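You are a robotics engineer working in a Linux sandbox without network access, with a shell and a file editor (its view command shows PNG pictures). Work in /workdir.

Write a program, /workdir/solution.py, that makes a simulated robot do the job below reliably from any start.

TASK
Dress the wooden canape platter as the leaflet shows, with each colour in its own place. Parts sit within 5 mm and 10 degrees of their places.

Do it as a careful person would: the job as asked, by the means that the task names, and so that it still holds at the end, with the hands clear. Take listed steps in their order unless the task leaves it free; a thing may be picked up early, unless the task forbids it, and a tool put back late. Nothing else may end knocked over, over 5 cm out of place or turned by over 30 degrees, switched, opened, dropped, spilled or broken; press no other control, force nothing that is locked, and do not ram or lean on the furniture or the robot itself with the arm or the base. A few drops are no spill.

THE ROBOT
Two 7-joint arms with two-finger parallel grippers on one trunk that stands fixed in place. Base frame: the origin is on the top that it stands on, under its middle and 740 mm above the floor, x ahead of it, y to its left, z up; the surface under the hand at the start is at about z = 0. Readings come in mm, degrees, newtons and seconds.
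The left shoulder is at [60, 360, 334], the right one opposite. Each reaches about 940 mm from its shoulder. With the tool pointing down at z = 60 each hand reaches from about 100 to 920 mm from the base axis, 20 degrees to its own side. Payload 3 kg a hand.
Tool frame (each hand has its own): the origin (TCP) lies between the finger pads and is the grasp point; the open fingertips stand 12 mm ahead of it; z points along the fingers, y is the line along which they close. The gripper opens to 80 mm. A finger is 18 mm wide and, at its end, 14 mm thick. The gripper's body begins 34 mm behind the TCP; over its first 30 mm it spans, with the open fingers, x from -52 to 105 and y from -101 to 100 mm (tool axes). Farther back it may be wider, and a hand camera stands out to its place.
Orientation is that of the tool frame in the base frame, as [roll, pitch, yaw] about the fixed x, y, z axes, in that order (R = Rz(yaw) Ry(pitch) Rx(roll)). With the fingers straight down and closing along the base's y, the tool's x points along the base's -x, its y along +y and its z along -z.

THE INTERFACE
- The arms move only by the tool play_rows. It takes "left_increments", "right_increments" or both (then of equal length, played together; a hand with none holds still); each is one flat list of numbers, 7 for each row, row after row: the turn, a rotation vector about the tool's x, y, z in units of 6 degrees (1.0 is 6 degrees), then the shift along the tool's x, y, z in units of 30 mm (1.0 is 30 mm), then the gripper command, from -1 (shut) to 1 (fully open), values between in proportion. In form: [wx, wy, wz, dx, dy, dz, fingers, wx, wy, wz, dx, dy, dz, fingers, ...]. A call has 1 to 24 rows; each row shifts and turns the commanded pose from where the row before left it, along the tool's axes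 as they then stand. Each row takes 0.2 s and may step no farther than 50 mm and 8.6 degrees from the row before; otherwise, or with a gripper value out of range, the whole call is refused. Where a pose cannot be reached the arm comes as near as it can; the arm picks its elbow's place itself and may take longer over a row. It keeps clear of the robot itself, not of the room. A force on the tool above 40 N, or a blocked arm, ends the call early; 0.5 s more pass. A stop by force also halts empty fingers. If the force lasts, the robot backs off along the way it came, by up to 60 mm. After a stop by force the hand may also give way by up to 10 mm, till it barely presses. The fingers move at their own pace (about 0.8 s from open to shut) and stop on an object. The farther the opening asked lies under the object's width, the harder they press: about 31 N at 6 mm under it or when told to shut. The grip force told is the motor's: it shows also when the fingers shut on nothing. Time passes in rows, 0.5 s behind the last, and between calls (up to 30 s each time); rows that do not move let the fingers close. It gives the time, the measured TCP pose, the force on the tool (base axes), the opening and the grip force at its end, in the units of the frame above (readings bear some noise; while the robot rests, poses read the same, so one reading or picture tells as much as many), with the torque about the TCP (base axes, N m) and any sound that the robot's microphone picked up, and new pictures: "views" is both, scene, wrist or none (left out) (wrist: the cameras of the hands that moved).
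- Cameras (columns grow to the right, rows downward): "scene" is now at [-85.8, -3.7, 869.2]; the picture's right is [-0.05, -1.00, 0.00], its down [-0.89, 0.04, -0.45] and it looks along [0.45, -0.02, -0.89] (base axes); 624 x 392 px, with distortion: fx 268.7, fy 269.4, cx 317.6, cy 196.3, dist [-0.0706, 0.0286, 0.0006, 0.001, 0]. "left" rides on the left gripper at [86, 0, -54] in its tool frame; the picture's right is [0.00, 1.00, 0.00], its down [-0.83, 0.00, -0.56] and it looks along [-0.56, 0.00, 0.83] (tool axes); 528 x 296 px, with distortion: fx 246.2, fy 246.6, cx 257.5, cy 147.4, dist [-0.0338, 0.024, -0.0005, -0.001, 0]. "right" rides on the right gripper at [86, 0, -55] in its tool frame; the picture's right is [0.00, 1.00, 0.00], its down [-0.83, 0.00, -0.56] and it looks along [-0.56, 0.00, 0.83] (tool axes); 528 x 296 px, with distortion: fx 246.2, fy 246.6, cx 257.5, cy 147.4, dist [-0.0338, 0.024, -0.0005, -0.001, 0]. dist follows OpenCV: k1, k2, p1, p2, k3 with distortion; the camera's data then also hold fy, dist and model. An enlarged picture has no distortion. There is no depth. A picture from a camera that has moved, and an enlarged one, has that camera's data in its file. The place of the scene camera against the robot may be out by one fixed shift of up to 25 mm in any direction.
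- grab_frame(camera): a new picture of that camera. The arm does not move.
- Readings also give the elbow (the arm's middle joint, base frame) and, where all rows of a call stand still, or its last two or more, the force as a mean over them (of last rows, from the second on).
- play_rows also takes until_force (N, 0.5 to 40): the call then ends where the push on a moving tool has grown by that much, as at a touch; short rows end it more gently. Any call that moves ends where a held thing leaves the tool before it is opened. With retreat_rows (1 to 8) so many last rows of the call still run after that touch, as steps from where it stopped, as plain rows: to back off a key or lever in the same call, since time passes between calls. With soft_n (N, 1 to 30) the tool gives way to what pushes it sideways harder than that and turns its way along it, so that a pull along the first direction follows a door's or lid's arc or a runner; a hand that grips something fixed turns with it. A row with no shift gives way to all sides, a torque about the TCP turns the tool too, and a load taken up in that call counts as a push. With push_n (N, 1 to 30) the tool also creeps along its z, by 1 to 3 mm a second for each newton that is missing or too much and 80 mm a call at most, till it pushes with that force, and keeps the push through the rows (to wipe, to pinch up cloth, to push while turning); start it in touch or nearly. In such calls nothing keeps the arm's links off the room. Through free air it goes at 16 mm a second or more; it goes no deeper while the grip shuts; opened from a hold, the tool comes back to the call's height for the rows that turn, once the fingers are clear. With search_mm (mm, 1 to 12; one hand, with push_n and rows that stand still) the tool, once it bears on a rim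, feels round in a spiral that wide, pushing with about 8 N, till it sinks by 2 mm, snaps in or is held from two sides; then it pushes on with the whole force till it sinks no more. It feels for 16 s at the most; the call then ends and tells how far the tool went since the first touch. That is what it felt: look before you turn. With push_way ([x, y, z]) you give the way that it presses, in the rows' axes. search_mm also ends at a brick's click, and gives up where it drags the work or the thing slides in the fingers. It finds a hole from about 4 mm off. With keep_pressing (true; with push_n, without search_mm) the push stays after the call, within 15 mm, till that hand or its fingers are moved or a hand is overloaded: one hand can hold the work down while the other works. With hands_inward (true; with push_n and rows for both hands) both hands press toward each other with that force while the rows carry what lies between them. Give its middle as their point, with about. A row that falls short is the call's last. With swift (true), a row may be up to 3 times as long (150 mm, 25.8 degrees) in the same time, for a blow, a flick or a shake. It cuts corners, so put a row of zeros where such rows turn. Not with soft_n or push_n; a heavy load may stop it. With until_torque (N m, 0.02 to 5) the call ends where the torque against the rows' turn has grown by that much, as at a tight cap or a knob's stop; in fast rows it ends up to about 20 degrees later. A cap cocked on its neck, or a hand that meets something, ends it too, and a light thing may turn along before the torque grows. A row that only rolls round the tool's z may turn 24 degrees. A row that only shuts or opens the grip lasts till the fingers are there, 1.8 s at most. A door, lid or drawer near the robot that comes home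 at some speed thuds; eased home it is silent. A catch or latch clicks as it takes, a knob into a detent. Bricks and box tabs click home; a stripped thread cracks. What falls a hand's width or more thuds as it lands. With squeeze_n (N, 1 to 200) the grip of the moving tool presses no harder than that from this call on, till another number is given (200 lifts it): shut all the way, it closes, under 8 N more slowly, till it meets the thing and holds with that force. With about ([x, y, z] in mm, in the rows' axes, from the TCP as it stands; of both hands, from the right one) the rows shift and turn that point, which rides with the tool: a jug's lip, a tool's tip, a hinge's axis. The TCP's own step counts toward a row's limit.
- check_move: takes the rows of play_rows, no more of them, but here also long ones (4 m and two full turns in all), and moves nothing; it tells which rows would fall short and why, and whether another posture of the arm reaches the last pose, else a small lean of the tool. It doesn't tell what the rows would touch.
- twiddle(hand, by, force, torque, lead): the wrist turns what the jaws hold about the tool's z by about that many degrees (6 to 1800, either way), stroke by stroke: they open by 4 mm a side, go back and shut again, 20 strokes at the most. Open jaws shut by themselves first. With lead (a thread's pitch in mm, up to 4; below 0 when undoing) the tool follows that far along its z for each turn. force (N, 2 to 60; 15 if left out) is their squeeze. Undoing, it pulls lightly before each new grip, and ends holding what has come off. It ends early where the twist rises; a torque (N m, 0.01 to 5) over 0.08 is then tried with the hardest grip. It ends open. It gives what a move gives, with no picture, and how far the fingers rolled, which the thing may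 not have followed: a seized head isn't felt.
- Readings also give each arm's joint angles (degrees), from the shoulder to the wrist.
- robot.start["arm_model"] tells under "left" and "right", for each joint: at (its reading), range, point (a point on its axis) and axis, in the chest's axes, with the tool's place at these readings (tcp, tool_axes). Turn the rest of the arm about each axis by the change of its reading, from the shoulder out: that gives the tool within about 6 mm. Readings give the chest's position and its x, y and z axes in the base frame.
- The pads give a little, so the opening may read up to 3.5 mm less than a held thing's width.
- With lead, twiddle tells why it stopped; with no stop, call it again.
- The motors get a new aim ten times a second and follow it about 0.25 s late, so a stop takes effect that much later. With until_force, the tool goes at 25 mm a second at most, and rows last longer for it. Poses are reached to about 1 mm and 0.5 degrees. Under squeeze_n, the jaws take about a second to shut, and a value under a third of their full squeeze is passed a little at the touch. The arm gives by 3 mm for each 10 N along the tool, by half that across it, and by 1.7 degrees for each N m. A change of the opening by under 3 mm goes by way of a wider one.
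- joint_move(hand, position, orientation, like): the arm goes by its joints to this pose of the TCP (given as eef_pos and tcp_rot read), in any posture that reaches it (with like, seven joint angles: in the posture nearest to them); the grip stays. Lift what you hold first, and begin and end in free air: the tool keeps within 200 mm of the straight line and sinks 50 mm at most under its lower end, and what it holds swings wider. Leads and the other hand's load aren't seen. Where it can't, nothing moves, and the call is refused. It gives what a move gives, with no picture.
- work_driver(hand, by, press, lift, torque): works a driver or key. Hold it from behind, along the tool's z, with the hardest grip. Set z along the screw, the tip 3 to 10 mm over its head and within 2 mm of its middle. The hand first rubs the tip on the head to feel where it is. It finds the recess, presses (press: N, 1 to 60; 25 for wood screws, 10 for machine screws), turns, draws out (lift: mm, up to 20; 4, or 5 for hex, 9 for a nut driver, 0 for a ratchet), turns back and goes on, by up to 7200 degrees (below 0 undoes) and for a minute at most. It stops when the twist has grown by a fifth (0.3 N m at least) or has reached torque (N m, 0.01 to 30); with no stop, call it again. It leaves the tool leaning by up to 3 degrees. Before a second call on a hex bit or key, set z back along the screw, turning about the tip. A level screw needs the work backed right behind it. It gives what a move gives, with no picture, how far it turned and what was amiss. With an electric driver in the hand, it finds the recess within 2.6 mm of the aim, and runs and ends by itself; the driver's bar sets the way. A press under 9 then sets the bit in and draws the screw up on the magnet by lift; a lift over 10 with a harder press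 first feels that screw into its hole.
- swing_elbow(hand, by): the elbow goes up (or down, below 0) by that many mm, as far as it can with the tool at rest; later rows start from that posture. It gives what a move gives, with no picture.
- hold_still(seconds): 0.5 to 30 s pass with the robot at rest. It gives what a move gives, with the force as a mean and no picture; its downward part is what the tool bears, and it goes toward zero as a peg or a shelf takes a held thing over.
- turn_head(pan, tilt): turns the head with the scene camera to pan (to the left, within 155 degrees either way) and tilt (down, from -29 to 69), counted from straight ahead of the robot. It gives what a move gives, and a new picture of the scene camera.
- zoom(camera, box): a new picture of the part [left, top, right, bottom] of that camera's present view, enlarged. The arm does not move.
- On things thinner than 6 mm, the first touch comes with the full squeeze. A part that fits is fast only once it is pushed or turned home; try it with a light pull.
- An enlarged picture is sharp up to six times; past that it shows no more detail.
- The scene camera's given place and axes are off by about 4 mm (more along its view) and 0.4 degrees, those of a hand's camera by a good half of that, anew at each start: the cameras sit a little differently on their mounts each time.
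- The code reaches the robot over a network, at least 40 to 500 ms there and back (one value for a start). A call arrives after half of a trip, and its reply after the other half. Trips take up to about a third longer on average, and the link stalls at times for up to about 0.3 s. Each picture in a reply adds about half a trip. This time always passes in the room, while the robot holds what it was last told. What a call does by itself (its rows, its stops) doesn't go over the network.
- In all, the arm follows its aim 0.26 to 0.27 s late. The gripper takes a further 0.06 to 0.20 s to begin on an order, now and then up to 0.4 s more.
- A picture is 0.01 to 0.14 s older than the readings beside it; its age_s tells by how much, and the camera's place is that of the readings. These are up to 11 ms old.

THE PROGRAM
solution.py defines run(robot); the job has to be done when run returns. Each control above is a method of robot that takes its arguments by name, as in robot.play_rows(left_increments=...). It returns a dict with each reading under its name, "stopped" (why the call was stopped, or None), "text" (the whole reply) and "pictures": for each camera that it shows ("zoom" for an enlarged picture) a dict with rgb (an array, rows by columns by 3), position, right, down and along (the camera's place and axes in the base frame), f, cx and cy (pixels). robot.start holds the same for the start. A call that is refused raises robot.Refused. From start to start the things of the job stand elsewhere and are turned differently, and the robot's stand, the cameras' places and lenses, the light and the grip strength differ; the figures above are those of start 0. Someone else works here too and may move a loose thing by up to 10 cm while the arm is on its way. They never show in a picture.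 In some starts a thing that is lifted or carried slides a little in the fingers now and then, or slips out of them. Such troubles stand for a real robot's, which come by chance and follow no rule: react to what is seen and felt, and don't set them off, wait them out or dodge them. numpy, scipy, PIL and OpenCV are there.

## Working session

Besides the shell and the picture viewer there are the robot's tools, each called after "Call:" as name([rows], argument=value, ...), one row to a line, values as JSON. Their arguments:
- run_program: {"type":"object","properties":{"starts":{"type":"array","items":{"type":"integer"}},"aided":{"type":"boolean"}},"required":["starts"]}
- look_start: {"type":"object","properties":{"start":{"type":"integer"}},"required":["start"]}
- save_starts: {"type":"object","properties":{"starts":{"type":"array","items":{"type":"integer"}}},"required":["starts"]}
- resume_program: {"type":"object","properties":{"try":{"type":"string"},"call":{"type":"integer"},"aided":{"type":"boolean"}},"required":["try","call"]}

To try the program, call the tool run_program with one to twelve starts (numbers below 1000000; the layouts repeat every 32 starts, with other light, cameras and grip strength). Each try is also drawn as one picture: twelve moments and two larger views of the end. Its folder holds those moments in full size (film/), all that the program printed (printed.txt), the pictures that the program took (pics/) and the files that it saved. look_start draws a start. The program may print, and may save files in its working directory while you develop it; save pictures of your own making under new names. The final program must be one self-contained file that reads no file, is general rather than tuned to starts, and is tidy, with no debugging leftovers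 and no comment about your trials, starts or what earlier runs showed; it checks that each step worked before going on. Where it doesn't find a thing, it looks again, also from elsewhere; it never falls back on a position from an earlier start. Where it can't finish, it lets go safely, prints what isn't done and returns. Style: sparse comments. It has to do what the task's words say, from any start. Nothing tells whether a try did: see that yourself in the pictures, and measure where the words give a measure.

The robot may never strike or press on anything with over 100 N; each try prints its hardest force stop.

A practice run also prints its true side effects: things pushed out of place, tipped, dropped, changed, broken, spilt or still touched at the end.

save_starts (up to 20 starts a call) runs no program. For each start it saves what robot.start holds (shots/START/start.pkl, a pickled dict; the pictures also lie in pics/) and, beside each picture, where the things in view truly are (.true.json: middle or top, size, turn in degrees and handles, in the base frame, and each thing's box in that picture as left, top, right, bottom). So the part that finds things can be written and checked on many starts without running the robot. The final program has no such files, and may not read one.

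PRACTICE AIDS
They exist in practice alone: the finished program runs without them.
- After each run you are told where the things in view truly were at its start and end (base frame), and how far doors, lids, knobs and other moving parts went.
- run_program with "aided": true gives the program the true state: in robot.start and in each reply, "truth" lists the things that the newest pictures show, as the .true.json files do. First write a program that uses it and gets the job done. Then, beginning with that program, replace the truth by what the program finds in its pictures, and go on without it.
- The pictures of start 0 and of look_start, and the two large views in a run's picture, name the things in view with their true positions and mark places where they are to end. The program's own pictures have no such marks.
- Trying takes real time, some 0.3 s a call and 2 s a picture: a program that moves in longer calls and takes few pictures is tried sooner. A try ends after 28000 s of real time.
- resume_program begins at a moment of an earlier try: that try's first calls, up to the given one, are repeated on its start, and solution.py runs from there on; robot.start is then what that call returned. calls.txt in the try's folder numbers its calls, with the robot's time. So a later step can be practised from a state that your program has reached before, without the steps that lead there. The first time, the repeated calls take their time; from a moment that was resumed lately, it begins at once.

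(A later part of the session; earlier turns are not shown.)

```bash
cd /workdir && cp solution.py tmp/final_054.py && rm -rf tmp/src_054 && cp -r src tmp/src_054 && cat tmp/meas.py && cat tmp/last.py && ls runs/054_start864 && python tmp/last.py 054
```

```text
import numpy as np, sys
K={'t':('tart',-30,23,(-108,-36,36,108)),'b':('beet',-30,30,(-108,36)),'c':('cuc',-30,30,(-36,108)),'m':('mozz',-30,47,(-108,36)),'o':('tom',-30,47,(-36,108)),'s':('salmon',44,67,(-108,108)),'a':('avo',44,67,(-36,36))}
for line in sys.stdin:
    f=line.split(';'); n,x,y,yaw=f[0].split(); x,y,yaw=float(x),float(y),np.radians(float(yaw))
    R=np.array([[np.cos(yaw),-np.sin(yaw)],[np.sin(yaw),np.cos(yaw)]]); out=[]; used=set()
    for e in f[1:]:
        k,px,py=e.split(); l=(np.array([float(px),float(py)])-[x,y])@R
        d,c=min((np.hypot(l[0]-c,l[1]-K[k][1]),c) for c in K[k][3]); out.append((round(d,1),K[k][0])); used.add((k,c))
    print(n,len(out),'distinct',len(used),'worst',max(out))
import glob,sys,cv2,numpy as np
ims=[]
for run in sorted(glob.glob(f'/workdir/runs/{sys.argv[1]}_*')):
    p=sorted(glob.glob(run+'/pics/*.png'))[-1]; im=cv2.imread(p); im=cv2.resize(im,(528,296))
    cv2.putText(im,run.split('start')[1],(5,20),0,0.7,(0,255,255),2); ims.append(im)
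while len(ims)%3: ims.append(ims[0]*0)
cv2.imwrite('/workdir/tmp/g.png',np.vstack([np.hstack(ims[i:i+3]) for i in range(0,len(ims),3)]))
calls.txt
film
film.png
pics
printed.txt
solution.py
```

```bash
cd /workdir && python tmp/meas.py <<'E'
864 390 0 -90;t 360 35;b 359 109;m 359 -37;s 435 -108;t 360 -108;c 361 36;o 360 -108;a 435 36;t 360 -37;b 359 -36;m 360 108;a 434 -36;t 359 107;c 361 -108;o 360 37
867 390 50 -90;t 361 -59;b 361 14;m 359 157;s 434 158;t 360 87;c 361 -58;o 360 -58;a 434 86;t 359 14;b 359 158;m 361 14;a 434 15;t 359 157;c 360 86;o 360 85
870 354 -350 -92;t 325 -313;b 323 -385;m 328 -242;s 401 -244;t 324 -385;c 324 -314;o 325 -315;a 398 -387;t 322 -457;b 326 -242;m 324 -385;a 399 -315;t 326 -242;c 322 -458;o 321 -458
875 381 10 -87;t 353 -28;b 352 -27;m 353 -26;s 419 120;t 348 45;c 349 45;o 357 -100;a 423 49;t 356 -99;b 345 118;m 345 117;a 427 -24;t 345 117;c 357 -100;o 348 45
882 390 0 -103;t 338 -99;b 353 -29;m 353 -29;s 457 95;t 354 -29;c 369 41;o 338 -99;a 426 -45;t 368 41;b 384 111;m 384 111;a 442 25;t 385 112;c 337 -99;o 368 40
886 390 -200 -90;t 360 -236;b 359 -235;m 360 -92;s 435 -308;t 360 -308;c 359 -163;o 359 -163;a 435 -164;t 360 -90;b 360 -92;m 359 -235;a 434 -236;t 359 -163;c 361 -307;o 362 -307
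889 412 12 -93;t 383 49;b 380 -23;m 387 120;s 450 -99;t 386 122;c 384 49;o 384 49;a 453 -27;t 381 -23;b 386 121;m 381 -23;a 457 45;t 377 -95;c 377 -95;o 377 -95
892 273 -105 58;t 318 -90;b 317 -91;m 243 -214;s 179 -173;t 281 -152;c 357 -30;o 357 -30;a 255 -51;t 356 -31;b 243 -213;m 316 -91;a 217 -112;t 243 -213;c 281 -151;o 281 -152
866 390 -100 -90;t 360 8;b 360 -136;m 360 8;s 434 9;t 360 -65;c 359 -208;o 360 -64;a 434 -136;t 360 -136;b 360 9;m 361 -136;a 434 -64;t 361 -206;c 361 -63;o 359 -209
868 348 28 -176;t 312 56;b 310 54;m 454 66;s 459 -8;t 382 59;c 238 50;o 381 60;a 315 -18;t 238 50;b 455 66;m 310 55;a 386 -13;t 453 67;c 381 61;o 238 50
880 390 -100 -90;t 359 -63;b 360 9;m 361 8;s 434 -208;t 361 -207;c 362 -62;o 361 -63;a 434 -136;t 359 -137;b 361 -136;m 362 -136;a 434 -64;t 360 8;c 359 -207;o 359 -207
887 378 -93 -96;t 352 -55;b 344 -127;m 360 16;s 409 -206;t 344 -126;c 352 -55;o 337 -197;a 419 -134;t 337 -198;b 359 16;m 344 -126;a 426 -63;t 359 18;c 336 -197;o 351 -54
E
```

```text
864 15 distinct 15 worst (np.float64(1.4), 'tart')
867 15 distinct 15 worst (np.float64(1.4), 'tart')
870 15 distinct 15 worst (np.float64(2.1), 'cuc')
875 15 distinct 15 worst (np.float64(1.8), 'beet')
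882 15 distinct 15 worst (np.float64(2.0), 'tom')
886 15 distinct 15 worst (np.float64(2.2), 'tom')
889 15 distinct 15 worst (np.float64(1.8), 'tart')
892 15 distinct 15 worst (np.float64(2.3), 'mozz')
866 15 distinct 15 worst (np.float64(2.2), 'tart')
868 15 distinct 15 worst (np.float64(2.1), 'tart')
880 15 distinct 15 worst (np.float64(2.8), 'cuc')
887 15 distinct 15 worst (np.float64(1.8), 'salmon')
```

View /workdir/tmp/g.png

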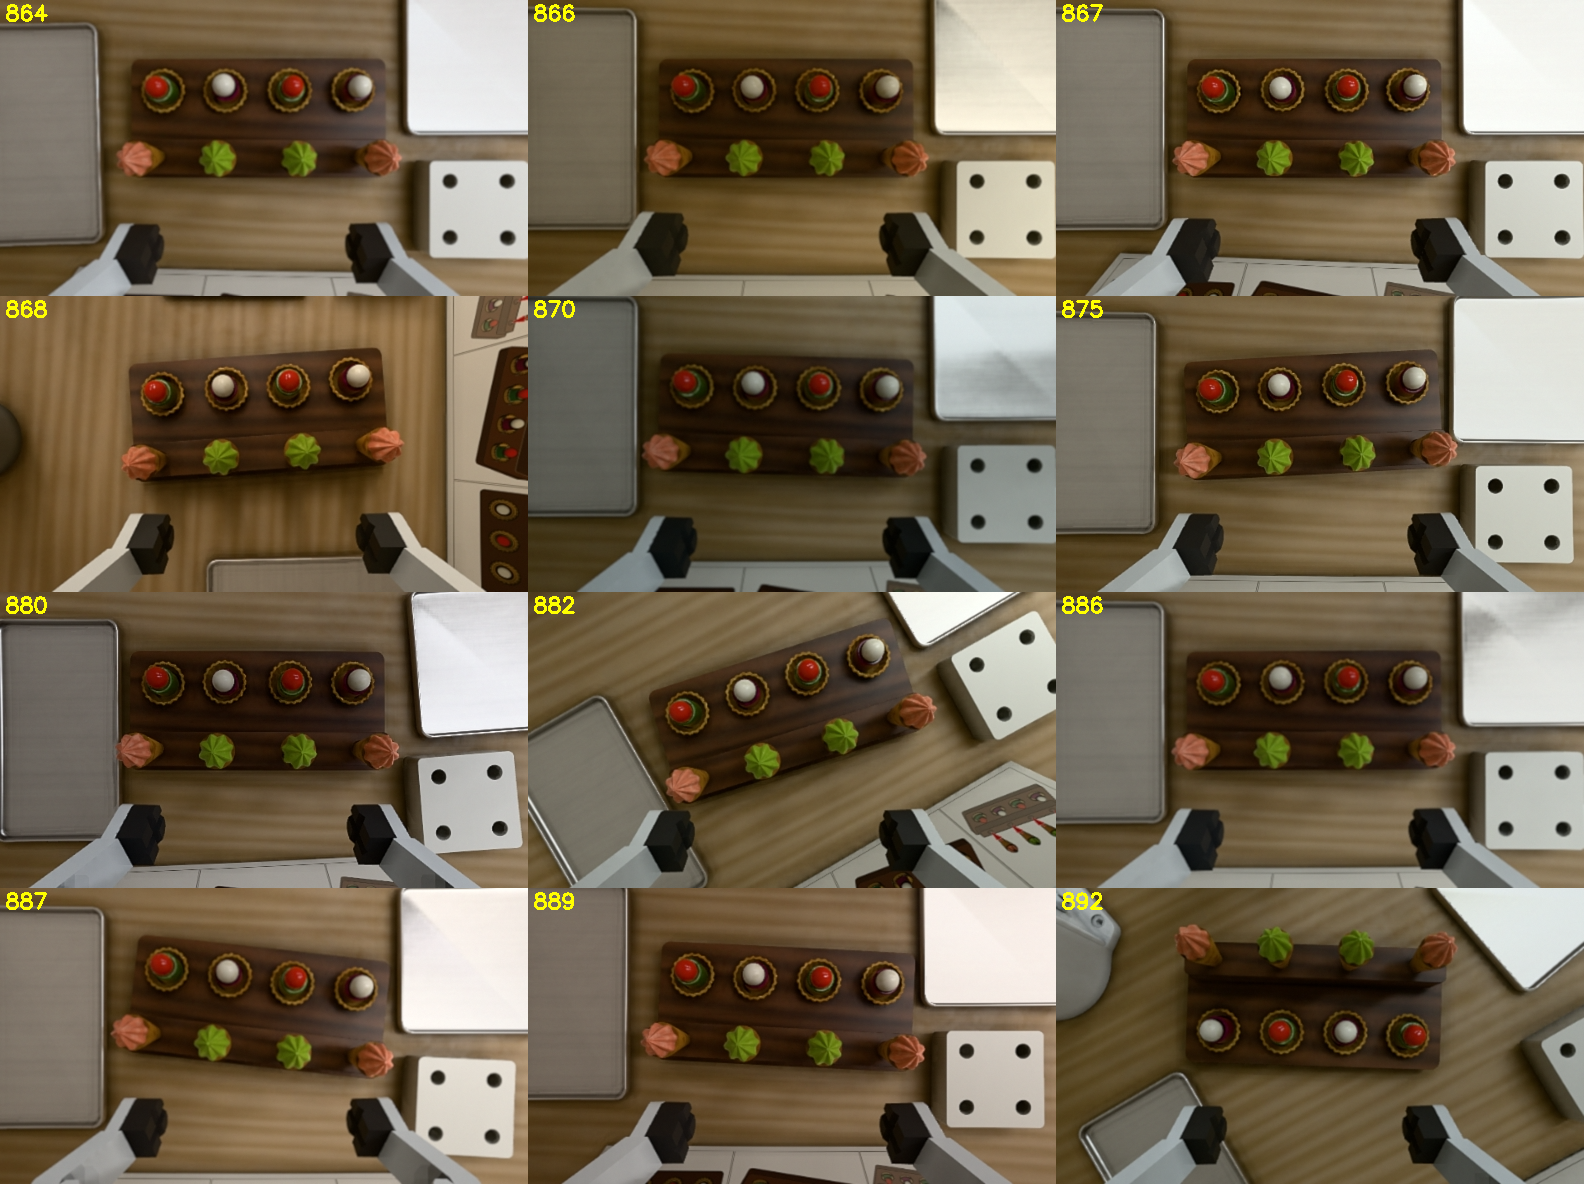

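```bash
cd /workdir && ls runs/054_start864/pics | tail -4 && cat "$(ls runs/054_start864/pics/*.json | tail -1)" | head -40; cmp solution.py runs/054_start864/solution.py && echo same; grep -nE "note\(|_cmp|open\(|pickle|truth|sleep|TODO|debug" solution.py; python -m pyflakes solution.py 2>&1 | head; grep -n "#" solution.py | cut -c1-200
```

```text
565_left.json
565_left.png
569_left.json
569_left.png
{"position": [426.6, -1.2, 305.5], "right": [-0.0026, 1.0, -0.0051], "down": [1.0, 0.0026, 0.0024], "along": [0.0024, -0.0051, -1.0], "f": 246.2, "cx": 257.5, "cy": 147.4, "fy": 246.6, "dist": [-0.0338, 0.024, -0.0005, -0.001, 0], "model": "radial", "age_s": 0.018}same
python3.13: No module named pyflakes
71:# ---------------------------------------------------------------- the things
76:# Rows of (height, radius) from foot to top.
84:# The platter's own frame: x along it, y toward its ridge.
88:# The leaflet's steps in their order: the row, the height of the parts' feet and of the rim
89:# that they sit in, and what goes in each column.
206:# ---------------------------------------------------------------- the arm's shape and reach
208:# The gripper without its fingers, as balls (x, y, z, radius) in the tool frame.
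299:# ---------------------------------------------------------------- pictures
321:# Colours as they differ from the table's: hue, its tolerance, and the least and greatest strength.
412:        if kind == "mozzarella on steel":  # it is a little yellower than the tray around it
415:        if kind == "mozzarella in shade":  # it takes on the table's colour, but is brighter than the table around it
435:    elif kind == "table":  # it is warmer than paper, in light or shade
443:        if kind == "tart":  # the glare of a tray fades pastry to the table's colour
448:        if pale:  # against steel, the edge is where the yellow falls off
489:# ---------------------------------------------------------------- finding the room and the platter
659:# ---------------------------------------------------------------- finding the parts
661:SHARP = 620  # parts are told apart up to this far from a camera
669:    # A face shows where the cosine of its bearing from the eye exceeds its limit; first and last are the ends.
821:# ---------------------------------------------------------------- what stands in the way
823:TRAY_FLOOR, TRAY, CLUTTER = 4, 12, 42  # the heights of a tray's floor and rim, and of whatever else stands about
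904:        for old in [part for part in self.loose if part.shape == "cup" and part.lying]:  # its outline hides which end is open
979:# ---------------------------------------------------------------- planning one arm's moves
1110:# ---------------------------------------------------------------- planning a pick and a set-down
1113:PAD = 3  # the middle of the pads lies this far ahead of the TCP
1115:DETOUR = 14  # the cost of putting a part aside and taking it up anew
1116:FUTILE = 40  # the cost of a pose like one that has failed
1117:STROKE = 33  # a fingertip goes this far to roll a part half as far
1188:    if part.lying:  # the tool leans so that it can right the part by leaning the other way
1220:        corner = p + R @ [-52, 0, -34]  # the robot keeps this corner of the gripper well away from the arms' feet
1228:        cost += 25 * ramp(beside, 18, 8)  # a thing with a wide top reaches out beyond its place on the map
1314:        reaches = {"tart": [0, -10, -16, -19], "cup": [12, 4, -3], "ball": [9, 4], "cone": [12.5]}[part.shape]  # past its middle
1355:# ---------------------------------------------------------------- moving and looking
1465:            except NoWay:  # rows go where the robot refuses to plan by its joints
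1488:# ---------------------------------------------------------------- getting about
1490:SHIFTED = 1.8  # a platter that seems to have moved by less than this has not
1613:# ---------------------------------------------------------------- the job
1648:        for part in near:  # a cone in its hole stands in the way of getting at those that lie close by
1673:        if part in world.loose:  # too much of it is hidden to find it afresh
1778:        world.blocked.append((stop.p, stop.R))  # until it has worked
1781:        if short > 3.5 and stop.opening > stop.span + 6:  # a finger may get past if it stays close to the part
1804:        if near.score < 0.5 and expected.shape != "cone":  # too little of a held cone shows; a touch tells if it has slid
1920:                return self.inspect()  # so may the one that was under it
```

```bash
cd /workdir && cat src/e_find.py src/f_parts.py src/g_world.py | grep -v '^ *note('
```

```text
# ---------------------------------------------------------------- finding the room and the platter

def pad_outline(shift, view):
    """The seams between the black pads and the white fingers, as seen by a camera that is out by shift."""
    seams = [np.linspace((8.75, s * (view.opening / 2 + 9.4), -3.5), (8.75, s * (view.opening / 2 + 9.4), 7.5), 10)
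             for s in (-1, 1)]
    seams += [np.linspace((-6, s * (view.opening / 2 + 7.7), -6), (6, s * (view.opening / 2 + 7.7), -6), 10)
              for s in (-1, 1)]
    points, tangents = np.vstack(seams), np.repeat([(0, 0, 1), (1, 0, 0)], 20, 0)
    p, R = view.tool
    return [((points - shift) @ R.T + p, tangents @ R.T, (points * [1, 0.98, 1] - shift) @ R.T + p, "dark")]


def camera_axes(picture):
    return np.stack([picture[k] for k in ("right", "down", "along")], 1)


def camera_mount(picture, tool, opening):
    """The camera's place on the tool: as stated, then corrected by where it sees the fingers."""
    position, axes = (picture["position"] - tool[0]) @ tool[1], tool[1].T @ camera_axes(picture)
    view = View(picture, tool, opening, (position, axes), None)
    view.open[:] = 1
    fits = [fit_outline([view], pad_outline, guess, [5, 5, 5], [10, 6, 3, 2]) for guess in lattice(*[[-5, 0, 5]] * 3)]
    shift, (share,) = max(fits, key=lambda fit: fit[1][0] - length(fit[0]) / 150)
    return position + shift * (share > 0.7), axes


class Grid:
    """Cells of the table top."""

    def __init__(self, low, high, step):
        self.low, self.step = np.array(low[:2], float), step
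        xs, ys = (np.arange(low[k], high[k], step) for k in (0, 1))
        self.points = lattice(xs, ys, [0]).reshape(len(xs), len(ys), 3)

    def look_up(self, values, points):
        return read(values, ((points[..., :2] - self.low) / self.step)[..., ::-1])

    def distance(self, mask):
        """For each cell, its signed distance from the marked ones."""
        cells = ndimage.distance_transform_edt(~mask) - ndimage.distance_transform_edt(mask) + mask - 0.5
        return (cells * self.step).astype(np.float32)

    def mean(self, values, offsets):
        """For each cell, the mean of the values at these offsets from it."""
        cells = (offsets[:, :2] / self.step).round().astype(int)
        reach = np.abs(cells).max()
        kernel = np.zeros((2 * reach + 1,) * 2, np.float32)
        np.add.at(kernel, tuple(cells.T + reach), 1 / len(cells))
        return cv2.filter2D(values.astype(np.float32), -1, kernel, borderType=cv2.BORDER_CONSTANT)


def find_walls(views):
    """x of the wall behind the table and y of the wall to its right."""
    grid = Grid((100, -1500), (1100, 1000), 4)
    wood = np.max([v.at(v.like("table") * v.open, grid.points) for v in views], 0) > 0.5
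    labels = ndimage.label(ndimage.binary_opening(wood, iterations=2))[0]
    wood = (np.bincount(labels.ravel())[labels] > 1500) & (labels > 0)
    return grid.points[wood.sum(1) > 20][-1, 0, 0], grid.points[:, wood.sum(0) > 30][0, 0, 1]


def leaflet_outline(leaflet, view):
    across = np.linspace(-195, 195, 16)[:, None] * [0, 1, 0]
    rising = np.linspace(10, 130, 8)[:, None] * LEAFLET_SLOPE
    points = np.vstack([across, rising + [0, LEAFLET_HALF, 0], rising - [0, LEAFLET_HALF, 0]])
    outward = np.repeat([(-1, 0, 0), (0, 1, 0), (0, -1, 0)], [16, 8, 8], 0)
    tangents = np.repeat([(0, 1, 0), LEAFLET_SLOPE], 16, 0)
    R, origin = turn("z", leaflet[2]), [leaflet[0], leaflet[1], 0]
    points, outward = points @ R.T + origin, outward @ R.T
    faces_away = ((view.position - points) * outward).sum(1) < 0
    faces_away[:16] = True
    return [(points, tangents @ R.T * faces_away[:, None], points + outward, "dark")]


def easel_outline(leaflet, view):
    """The leaflet's outline, and the ends of the sheet that it stands on."""
    R, origin = turn("z", leaflet[2]), [leaflet[0], leaflet[1], 0]
    local = lattice(np.linspace(15, 175, 20), [-LEAFLET_HALF, LEAFLET_HALF], [0.5])
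    points, outward = local @ R.T + origin, np.sign(local * [0, 1, 0]) @ R.T
    in_sight = ((view.position - points) * outward).sum(1) > 5
    return leaflet_outline(leaflet, view) + [(points, R[:, 0] * in_sight[:, None], points + outward, "table")]


def find_leaflets(views, back, right):
    """The two leaflets that stand before the back wall, from right to left."""
    places = lattice(back - np.arange(160, 270, 6), right + np.arange(300, 1700, 6), [0])
    layers = [(v, v.like("table") * v.open, v.like("paper") * v.open) for v in views]
    yaws, scores = np.arange(-9, 10, 3), []
    for yaw in yaws:
        (points, _, out, _), = leaflet_outline((0, 0, yaw), views[0])
        inner, outer = (places[:, None] + points + k * (out - points) for k in (-5, 7))
        scores.append(np.max([v.at(paper, inner) * v.at(wood, outer) for v, wood, paper in layers], 0).mean(1))
    scores, leaflets = np.array(scores), []
    for _ in range(2):
        j, k = np.unravel_index(scores.argmax(), scores.shape)
        leaflets.append(fit_outline(views, leaflet_outline, [*places[k, :2], yaws[j]], [10, 10, 3], [4, 2, 2])[0])
        scores[:, np.abs(places[:, 1] - places[k, 1]) < 2.2 * LEAFLET_HALF] = 0
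    return sorted(leaflets, key=lambda leaflet: leaflet[1])


def platter_outline(platter, view, holes=COLUMNS):
    """The ridge's holes and those upper edges that stand out against the table."""
    R = turn("z", platter[2])
    eye = (view.position - [platter[0], platter[1], 0]) @ R
    points = [[x, HOLE, RIDGE] + 8.3 * ring(10) for x in holes]
    outward, shown = [ring(10)] * len(holes), [np.ones(10)] * len(holes)
    ridge_hides_back = (eye[1] - 62) * (RIDGE - DECK) < -8 * (eye[2] - RIDGE)
    edges = [((-135, -70, DECK), (135, -70, DECK), 16, (0, -1, 0), True),
             ((-135, 70, DECK), (135, 70, DECK), 12, (0, 1, 0), not ridge_hides_back),
             ((-125, 62, RIDGE), (125, 62, RIDGE), 12, (0, 1, 0), ridge_hides_back)]
    edges += [((150 * s, -55, DECK), (150 * s, 10, DECK), 8, (s, 0, 0), True) for s in (-1, 1)]
    for first, last, count, normal, free in edges:
        points.append(np.linspace(first, last, count))
        outward.append(np.tile(normal, (count, 1)))
        shown.append(np.full(count, free and (eye - first) @ normal < 10))
    points, outward = on_platter(platter, np.vstack(points)), np.vstack(outward) @ R.T
    return [(points, np.cross(UP, outward) * np.concatenate(shown)[:, None], points - outward, "dark")]


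def askew_outline(numbers, view):
    """The outline of the platter numbers[:3], as seen by a camera that is turned about the TCP by numbers[3:]."""
    p, R = view.tool
    T = R @ turn("xyz", numbers[3:]) @ R.T
    (points, tangents, inward, kind), = platter_outline(numbers[:3], view)
    return [((points - p) @ T + p, tangents, (inward - p) @ T + p, kind)]


def contrast(views, outline, yaw, places):
    """For each place, how well an outline that is dark inside shows there."""
    total = 0
    for view in views:
        (points, tangents, inward, _), = outline((*places.mean(0)[:2], yaw), view)
        points, inward = points[tangents.any(1)] - places.mean(0), (inward - points)[tangents.any(1)]
        light = np.where(view.open > 0, view.colour[..., 2] + 10, np.float32(-FAR))
        inner, outer = (view.at(light, places[:, None] + points + k * inward) for k in (5, -5))
        total = total + (ramp(outer / np.maximum(inner, 1), 1.05, 1.5) * (inner > 5)).sum(1)
    return total


def platter_shows(view, platter):
    """Whether the picture has the platter's edges where they are expected."""
    (points, tangents, inward, _), = platter_outline(platter, view)
    inner, outer = (points + k * (inward - points) for k in (4, -4))
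    seen = tangents.any(1) & view.sees(inner) & view.sees(outer)
    light = view.raw[..., 2] + 10
    return seen.sum() > 5 and ramp(view.at(light, outer[seen]) / view.at(light, inner[seen]), 1.05, 1.35).mean() > 0.55


def find_platter(views, low, high):
    """The platter's (x, y, yaw) within these bounds, and how well it fits."""
    grid = Grid(np.subtract(low, 180), np.add(high, 180), 4)
    dark, seen = np.sum([[v.at(layer, grid.points + 25 * UP) for layer in (v.like("dark") * v.open, v.open)] for v in views], 0)
    cells = lattice(np.arange(-168, 169, 4), np.arange(-88, 89, 4), [0])
    depth = Block([-150, -70, -FAR], [150, 70, FAR]).distance(cells)
    allowed = ((grid.points[..., :2] >= low) & (grid.points[..., :2] <= high)).all(-1)
    blobs = []
    for yaw in range(0, 180, 4):
        inside, around = (grid.mean(dark / np.maximum(seen, 1), cells[mask] @ turn("z", yaw).T)
                          for mask in (depth < -2, depth > 6))
        score = (inside - 0.5 * around) * allowed
        blobs.append((score.max(), *grid.points.reshape(-1, 3)[score.argmax(), :2], yaw))
    _, x, y, rough = max(blobs)
    places = lattice(np.arange(-60, 61, 4), np.arange(-28, 29, 4), [0]) @ turn("z", rough).T + [x, y, 0]
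    yaws = rough + lattice([-180, 0], np.arange(-10, 11, 2)).sum(1)
    scores = np.array([contrast(views, platter_outline, yaw, places) for yaw in yaws])
    j, k = np.unravel_index(scores.argmax(), scores.shape)
    platter, shares = fit_outline(views, platter_outline, [*places[k, :2], yaws[j]], [10, 10, 3], [5, 3, 2])
    return platter, shares.max()


# ---------------------------------------------------------------- finding the parts

SHARP = 620  # parts are told apart up to this far from a camera


def part_outline(part, view):
    heights, radii = part.profile.T
    frame = swing(UP, part.axis)
    eye = (view.position - part.foot) @ frame
    slopes = np.diff(radii) / np.diff(heights)
    # A face shows where the cosine of its bearing from the eye exceeds its limit; first and last are the ends.
    limits = np.r_[FAR * np.sign(eye[2] - heights[0]),
                   (radii[:-1] + slopes * (eye[2] - heights[:-1])) / max(length(eye[:2]), 1e-3),
                   FAR * np.sign(heights[-1] - eye[2])]
    toward, points, tangents = unit(eye * [1, 1, 0]), [], []
    for j, (height, radius) in enumerate(part.profile):
        out = ring(int(6 + radius))
        points.append(out * radius + height * UP)
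        tangents.append(np.cross(UP, out) * ((out @ toward > limits[j]) != (out @ toward > limits[j + 1]))[:, None])
    for j, (slope, limit) in enumerate(zip(slopes, limits[1:])):
        count = int(1 + (heights[j + 1] - heights[j]) / 5)
        rise = (heights[j + 1] - heights[j]) * (np.arange(count)[:, None] + 0.5) / count
        cosine = np.clip(limit, -1, 1)
        for side in (-1, 1):
            out = toward * cosine + side * np.sqrt(1 - cosine ** 2) * np.cross(UP, toward)
            points.append(out * (radii[j] + slope * rise) + (heights[j] + rise) * UP)
            tangents.append(np.tile((UP + slope * out) * (abs(limit) < 1), (count, 1)))
    points = np.vstack(points) @ frame.T + part.foot
    return [(points, np.vstack(tangents) @ frame.T * (points[:, 2:] > part.hidden_under), part.middle, part.kind)]


def fit_part(views, guess, slack, spans, axes=None):
    """The part's place from its outline; slack is for shifts along the axes and swings about their y and across it."""
    if axes is None:
        axes = turn("z", np.degrees(np.arctan2(guess.axis[1], guess.axis[0])))
    side = unit(axes[:, 1] - (axes[:, 1] @ guess.axis) * guess.axis)
    swings = np.stack([np.cross(guess.axis, side), side])

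    def part(x):
        axis = unit(guess.axis + np.radians(x[3:]) @ swings)
        return replace(guess, foot=guess.middle + axes @ x[:3] - axis * guess.profile[-1, 0] / 2, axis=axis)

    x, shares = fit_outline(views, lambda x, view: part_outline(part(x), view), np.zeros(5), slack, spans)
    score = shares.min() ** (3 if guess.shape == "ball" else 1)
    return replace(part(x), score=score, seen_from=length(views[-1].position - guess.middle))


def fit_resting(view, guess):
    span = max(3.0, 1500 / length(guess.middle - view.position))
    return fit_part([view], guess, [8, 8, 2] + ([4, 8] if guess.on_side else [0.5, 0.5]), [span, 2, 2])


def same_part(view, old, new):
    """Whether two sightings are of one part; a cone of which only the filling shows may be fitted anywhere on that ray."""
    rays = [unit(part.foot + 80 * part.axis - view.position) for part in (old, new)]
    return new.kind == old.kind and (old.distance(new.middle) < 10 or (old.shape == "cone" and angle(*rays) < 3))


def roughness(view):
    """A function that tells, for points over the table, how much of an edge the picture has there."""
    edges = np.hypot(*np.gradient(cv2.GaussianBlur(np.log(view.raw[..., 2] + 20), (0, 0), 1)))
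    rough = 6 * ramp(cv2.dilate(edges, np.ones((3, 3))), 0.02, 0.1) * view.open
    return lambda points: view.at(rough, points * [1, 1, 0] + 8 * UP)


def disc(inner, outer):
    cells = lattice(np.arange(-outer, outer + 1), np.arange(-outer, outer + 1), [0])
    return cells[(length(cells) >= inner) & (length(cells) <= outer)]


def peaks(grid, score, least, apart):
    top = (score > least) & (score == ndimage.maximum_filter(score, int(2 * apart / grid.step) + 1))
    return grid.points[top][np.argsort(-score[top])][:6]


def cone_guesses(view, kind, filling):
    """Cones, lying or standing, that could have their filling on the ray through this point."""
    def on_ray(z):
        return filling + (view.position - filling) * (z - filling[2]) / (view.position[2] - filling[2])

    wafer, axes = view.like("tart"), np.cos(np.radians(10)) * ring(72) + np.sin(np.radians(10)) * UP
    stem = on_ray(18) - axes[:, None] * np.arange(18, 70, 4)[:, None]
    cover = view.at(cv2.blur(wafer, (3, 3)), stem).mean(1)
    best = ndimage.gaussian_filter1d(cover, 1.5, mode="wrap").argmax()
    lying = [Part(kind, on_ray(18) - 80 * axes[best], axes[best])] if cover[best] > 0.4 else []
    return lying + [Part(kind, on_ray(top - 10) - 80 * UP) for top in (94, 112)]


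def fallen_guesses(part):
    """How else a part may lie where it seems to stand: a tart upside down, a cup on its side."""
    if part.shape == "cup":
        centre = part.foot + part.width / 2 * UP
        return [Part(part.kind, centre - axis * part.profile[-1, 0] / 2, axis) for axis in ring(12)[:6]]
    return [part.reversed()] if part.shape == "tart" else []


def rim_shows(view, tart):
    """Whether the upper side of a tart has a bright rim around a shaded inner wall."""
    local = np.array([17, 22.5])[:, None, None] * ring(48) + 7 * UP
    wall, rim = view.at(view.raw[..., 2], tart.middle + local @ swing(UP, tart.axis * np.sign(tart.axis[2])).T)
    return np.median(rim - wall) > 0


def open_above(view, cup):
    """Whether an enlarged picture of a standing cup shows the inner edge of its rim."""
    top = fit_part([view], cup, [3, 3, 0.3, 0.1, 0.1], [20, 8, 5]).middle + cup.profile[-1, 0] / 2 * UP
    light = view.at(np.log(view.raw[..., 2] + 10), top + np.arange(10.5, 13.1, 0.25)[:, None, None] * ring(48))
    return np.median(np.abs(light[2:] - light[:-2]).max(0)) > 0.045


def find_parts(view, grid, floor, tumbled, kinds=SHAPE):
    """The parts that a picture shows on the grid.

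    floor tells the height of what they stand on; parts of the kinds in tumbled may have fallen over.
    """
    found, pixels = [], view.project(grid.points + 14 * UP)
    unknown = 1 - read(view.open, pixels)
    for kind in kinds:
        shape = SHAPE[kind]
        radius = {"tart": 24, "cup": 14, "ball": 11, "cone": 11}[shape]
        pale, score = kind == "mozzarella", 0
        for colour in [kind] + ["mozzarella on steel", "mozzarella in shade"] * pale:
            like = read(view.like(colour) * view.open, pixels)
            around = grid.mean(like + pale * unknown, disc(radius + 5, radius + 11))
            score = np.maximum(score, grid.mean(like, disc(0, int(0.85 * radius))) - around)
        for point in peaks(grid, score, 0.55 if pale else 0.25, radius):
            point = point + 14 * UP
            if shape == "cone":
                guesses = cone_guesses(view, kind, point)
            else:
                ground = floor(point)
                point = point + (view.position - point) * (ground - 2) / (view.position[2] - 14)
                guesses = [Part(kind, np.r_[point[:2], ground])]
            others = fallen_guesses(guesses[0]) if kind in tumbled else []
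            fits = [fit_resting(view, guess) for guess in guesses + others]
            found.append(max(fits, key=lambda part: part.score - 0.1 * (part.lying and shape != "cone")))
    kept = []
    for part in sorted(found, key=lambda part: -part.score):
        if part.score > 0.45 and all(other.distance(part.middle) > 5 for other in kept):
            kept.append(part)
    return kept


def find_perched(views, kind, near):
    """The part of this kind near a point, at whatever height and tilt two pictures agree on."""
    shape = SHAPE[kind]
    cells = Grid(near - 60, near + 60, 2.5).points + np.arange(6, 75, 3)[:, None, None, None] * UP
    both = np.prod([view.at(view.like(kind) * view.open, cells) for view in views], 0)
    blur = PROFILE[shape][:, 1].max() / 3.5
    blob = cells.reshape(-1, 3)[ndimage.gaussian_filter(both, (1, blur, blur)).argmax()]
    tilts = {"tart": (30, 65, 115, 150, 175), "cup": (35, 65, 90), "ball": (), "cone": range(10, 125, 10)}[shape]
    axes = np.vstack([UP] + [heading(tilt)[1] * ring(36 if shape == "cone" else 7) + heading(tilt)[0] * UP for tilt in tilts])
    if shape == "cone":
        stem = blob - axes[:, None] * np.arange(18, 78, 4)[:, None]
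        cover = np.prod([view.at(cv2.blur(view.like("tart"), (5, 5)), stem) for view in views], 0).mean(1)
        guesses = [Part(kind, blob - 78 * axis, axis) for axis in axes[np.argsort(-cover)[:12]]]
    else:
        guesses = [Part(kind, blob - PROFILE[shape][-1, 0] / 2 * axis, axis) for axis in axes]
    slack = [8, 8, 8] + [0.1 if shape == "ball" else 12] * 2
    return max((fit_part(views, guess, slack, [10, 6, 3, 2]) for guess in guesses), key=lambda part: part.score)


# ---------------------------------------------------------------- what stands in the way

TRAY_FLOOR, TRAY, CLUTTER = 4, 12, 42  # the heights of a tray's floor and rim, and of whatever else stands about
STAND = [Block([-105, y - 105, -FAR], [45, y + 105, 140]) for y in (-360, 360)]
STAND += [Column(60, y, radius, top) for y in (-360, 360) for radius, top in ((99, 150), (75, 334))]
STAND += [Column(-25, 0, 78, 40), Block([-95, -32, -FAR], [62, 32, 120]), Block([-120, -45, -FAR], [0, 45, FAR])]
STAND_HULLS = [balls([-100, 60], [y - 95, y + 95], [0, 60], 0) for y in (-360, 360)]
STAND_HULLS += [np.r_[balls([60], [y], [0], 76), balls([60], [y], [160, 260, 334], 66)] for y in (-360, 360)]
STAND_HULLS += [balls([-60], [0], np.arange(0, 900, 60), 36), balls([-60, 35], [0], [100], 30)]


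class World:
    def __init__(self, back, right, leaflets, platter):
        self.back, self.right, self.leaflets, self.platter = back, right, leaflets, platter
        self.loose, self.blocked, self.tumbled = [], [], set()
        self.steps = [[Slot(kind, (x, y, z), rim) for x, kind in zip(COLUMNS, kinds)] for y, z, rim, kinds in STEPS]
        self.slots = sum(self.steps, [])
        self.grid = Grid((back - 900, right), (back, right + 1300), 4)
        self.wood = self.from_tray = self.from_clutter = np.zeros(self.grid.points.shape[:2], np.float32)
        self.doubt = np.full(self.wood.shape, FAR)

    def place(self, slot):
        return Part(slot.kind, on_platter(self.platter, slot.local), hidden_under=slot.rim)

    def stacks(self):
        """For each place on the platter, its uppermost filled slot and the slot that comes next; None where there is none."""
        for place in dict.fromkeys(slot.local[:2] for slot in self.slots):
            stack = [None] + [slot for slot in self.slots if slot.local[:2] == place] + [None]
            count = sum(slot.filled for slot in stack[1:-1])
            yield stack[count], stack[count + 1]

    @property
    def placed(self):
        return [self.place(slot) for slot in self.slots if slot.filled]

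    def lacking(self):
        """The kinds of which fewer parts are known than are still needed."""
        needed = [slot.kind for slot in self.slots if not slot.filled]
        return {kind for kind in needed if needed.count(kind) > sum(part.kind == kind for part in self.loose)}

    def screens(self):
        return STAND + [leaflet_block(leaflet) for leaflet in self.leaflets]

    def hulls(self):
        """The tall things that block the view, each as a few balls."""
        corners = [np.array([0, side * LEAFLET_HALF, 0]) + edge * step for side in (-1, 1)
                   for edge in (296 * LEAFLET_SLOPE, np.array([193, 0, 0])) for step in np.linspace(0, 1, 5)]
        return STAND_HULLS + [np.c_[on_platter(leaflet, corners), np.zeros(len(corners))] for leaflet in self.leaflets]

    def ground(self, point):
        """The height of the platter, tray or table at a point."""
        if platter_blocks(self.platter)[0].distance(point * [1, 1, 0]) < -5:
            return DECK
        return TRAY_FLOOR if self.grid.look_up(self.from_tray, point) < 0 else 0

    def floor(self, point):
        """The height at which a part's foot would stand there."""
        for top, upcoming in self.stacks():
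            if top and upcoming and length((self.place(top).foot - point)[:2]) < 18:
                return upcoming.local[2]
        return min(self.ground(point) + 0.5, DECK - 2)

    def fit_platter(self, views):
        """The platter's place near the one last known, and how well it fits; a cone stands in for the hole that it fills."""
        cones = [slot for slot in self.steps[-1] if slot.filled]
        holes = [slot.local[0] for slot in self.steps[-1] if not slot.filled]

        def outline(platter, view):
            parts = [replace(self.place(slot), foot=on_platter(platter, slot.local)) for slot in cones]
            return platter_outline(platter, view, holes) + [part_outline(part, view)[0] for part in parts]

        views = [view.without(self.loose + [part for part in self.placed if part.shape != "cone"]) for view in views]
        platter, shares = fit_outline(views, outline, self.platter, [5, 5, 2], [6, 3, 2])
        return platter, shares.min()

    def take_stock(self, view):
        """Bring the loose parts up to date with what this picture shows."""
        grid = Grid(np.maximum(view.position[:2] - 520, self.grid.low),
                    np.minimum(view.position[:2] + 520, self.grid.points[-1, -1, :2]), 2.5)
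        whole, view = view, view.without(self.placed)
        found = [part for part in find_parts(view, grid, self.floor, self.tumbled) if part.seen_from < SHARP
                 and all(piece.distance(part.middle) > -part.width / 2 for piece in STAND)
                 and all(leaflet_block(leaflet).distance(part.middle) > 0 for leaflet in self.leaflets)]
        for old in [part for part in self.loose if part.shape == "cup" and part.lying]:  # its outline hides which end is open
            found = [new.reversed() if new.kind == old.kind and new.lying and new.axis @ old.axis < 0 else new for new in found]
        for old in list(self.loose):
            near = length(old.middle - view.position) < max(1.2 * old.seen_from, 380)
            twins = [new for new in found if same_part(view, old, new)]
            in_sight = view.sees(old.balls()[:, None, :3] + (6 if twins else 20) * ring(6)).all()
            if near and (in_sight or any(new.score > 0.7 for new in twins)):
                self.loose.remove(old)
            else:
                found = [new for new in found if new not in twins]
        self.loose += found
        if self.placed and (lost := self.lacking() - {"tart"}):
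            for part in find_parts(whole, grid, self.floor, self.tumbled, lost):
                known = [other for other in self.loose + self.placed if other.kind == part.kind]
                if part.score > 0.6 and part.seen_from < 400 and all(other.distance(part.middle) > 12 for other in known):
                    self.loose.append(part)
        self.note_table(view)

    def note_table(self, view):
        """Map the bare table; each cell keeps what the steepest and nearest recent picture showed."""
        view, cells = view.without(self.loose + self.placed), self.grid.points
        doubt = 0.02 * length(cells - view.position) + 30 * length((cells - view.position)[..., :2]) / view.position[2]
        better = view.sees(cells) & (doubt < self.doubt)
        self.wood = np.where(better, view.at(np.maximum(view.like("table"), view.like("shaded table")), cells), self.wood)
        under = np.zeros_like(better)
        for part in self.loose:
            near = length(cells - part.middle) < 90
            under[near] |= part.distance(cells[near] + part.middle[2] * UP) < 6
        self.doubt = np.where(under, FAR, np.where(better, doubt, self.doubt + 0.3))
        covered = (self.wood < 0.5) & ~under & (platter_blocks(self.platter)[0].distance(cells) > 8)
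        known, trays = self.doubt < FAR, np.zeros_like(covered)
        for yaw in range(0, 90, 5):
            square = lattice(*[np.arange(-64, 65, 2)] * 2, [0]) @ turn("z", yaw)
            bare, taken = (self.grid.mean(known & mask, square) for mask in (~covered, covered))
            trays |= self.grid.mean((bare < 0.012) & (taken > 0.35) & (self.grid.mean(known | under, square) > 0.7), square) > 1e-4
        trays &= covered | under | ~known
        clutter = ndimage.binary_opening(covered & ~trays, np.ones((3, 3)))
        self.from_tray, self.from_clutter = self.grid.distance(trays), self.grid.distance(clutter)

    def from_rim(self, points):
        """The distance in plan from the rim of a tray; below zero inside."""
        return self.grid.look_up(self.from_tray, points) + 5

    def from_low(self, points, plan, height):
        return outside(np.stack([self.grid.look_up(plan, points), points[..., 2] - height], -1))

    def room(self, centres, radii, among=None, floor=True):
        """How far each ball is from the nearest thing; those marked among may go down into trays and clutter."""
        x, y, z = np.moveaxis(centres, -1, 0)
        nearest = np.minimum(np.minimum(z if floor else FAR, self.back - x), y - self.right)
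        other_job = Block([self.back - 600, self.leaflets[1][1] - 140, -FAR], [FAR, FAR, 150])
        for thing in self.screens() + [other_job]:
            nearest = np.minimum(nearest, thing.distance(centres))
        down = z - radii < 150
        if down.any():
            points = centres[down]
            gaps = np.minimum(self.from_low(points, self.from_tray, TRAY), self.from_low(points, self.from_clutter, CLUTTER))
            if among is not None:
                gaps[np.broadcast_to(among, down.shape)[down]] = FAR
            for thing in platter_blocks(self.platter):
                gaps = np.minimum(gaps, thing.distance(points))
            sizes = np.broadcast_to(radii, down.shape)[down]
            for part in self.loose + self.placed:
                near = length(points - part.middle) - sizes < 80
                if near.any():
                    gaps[near] = np.minimum(gaps[near], part.distance(points[near]))
            nearest[down] = np.minimum(nearest[down], gaps)
        return nearest - radii

    def openness(self, spots):
        """For spots on the table, the free space around them, and their worth as a place to pick from."""
        clear, tall = (np.minimum(self.room(spots * [1, 1, 0] + z * UP, 0, floor=False), most) for z, most in ((12, 90), (130, 170)))
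        return clear, clear + 0.4 * tall
```

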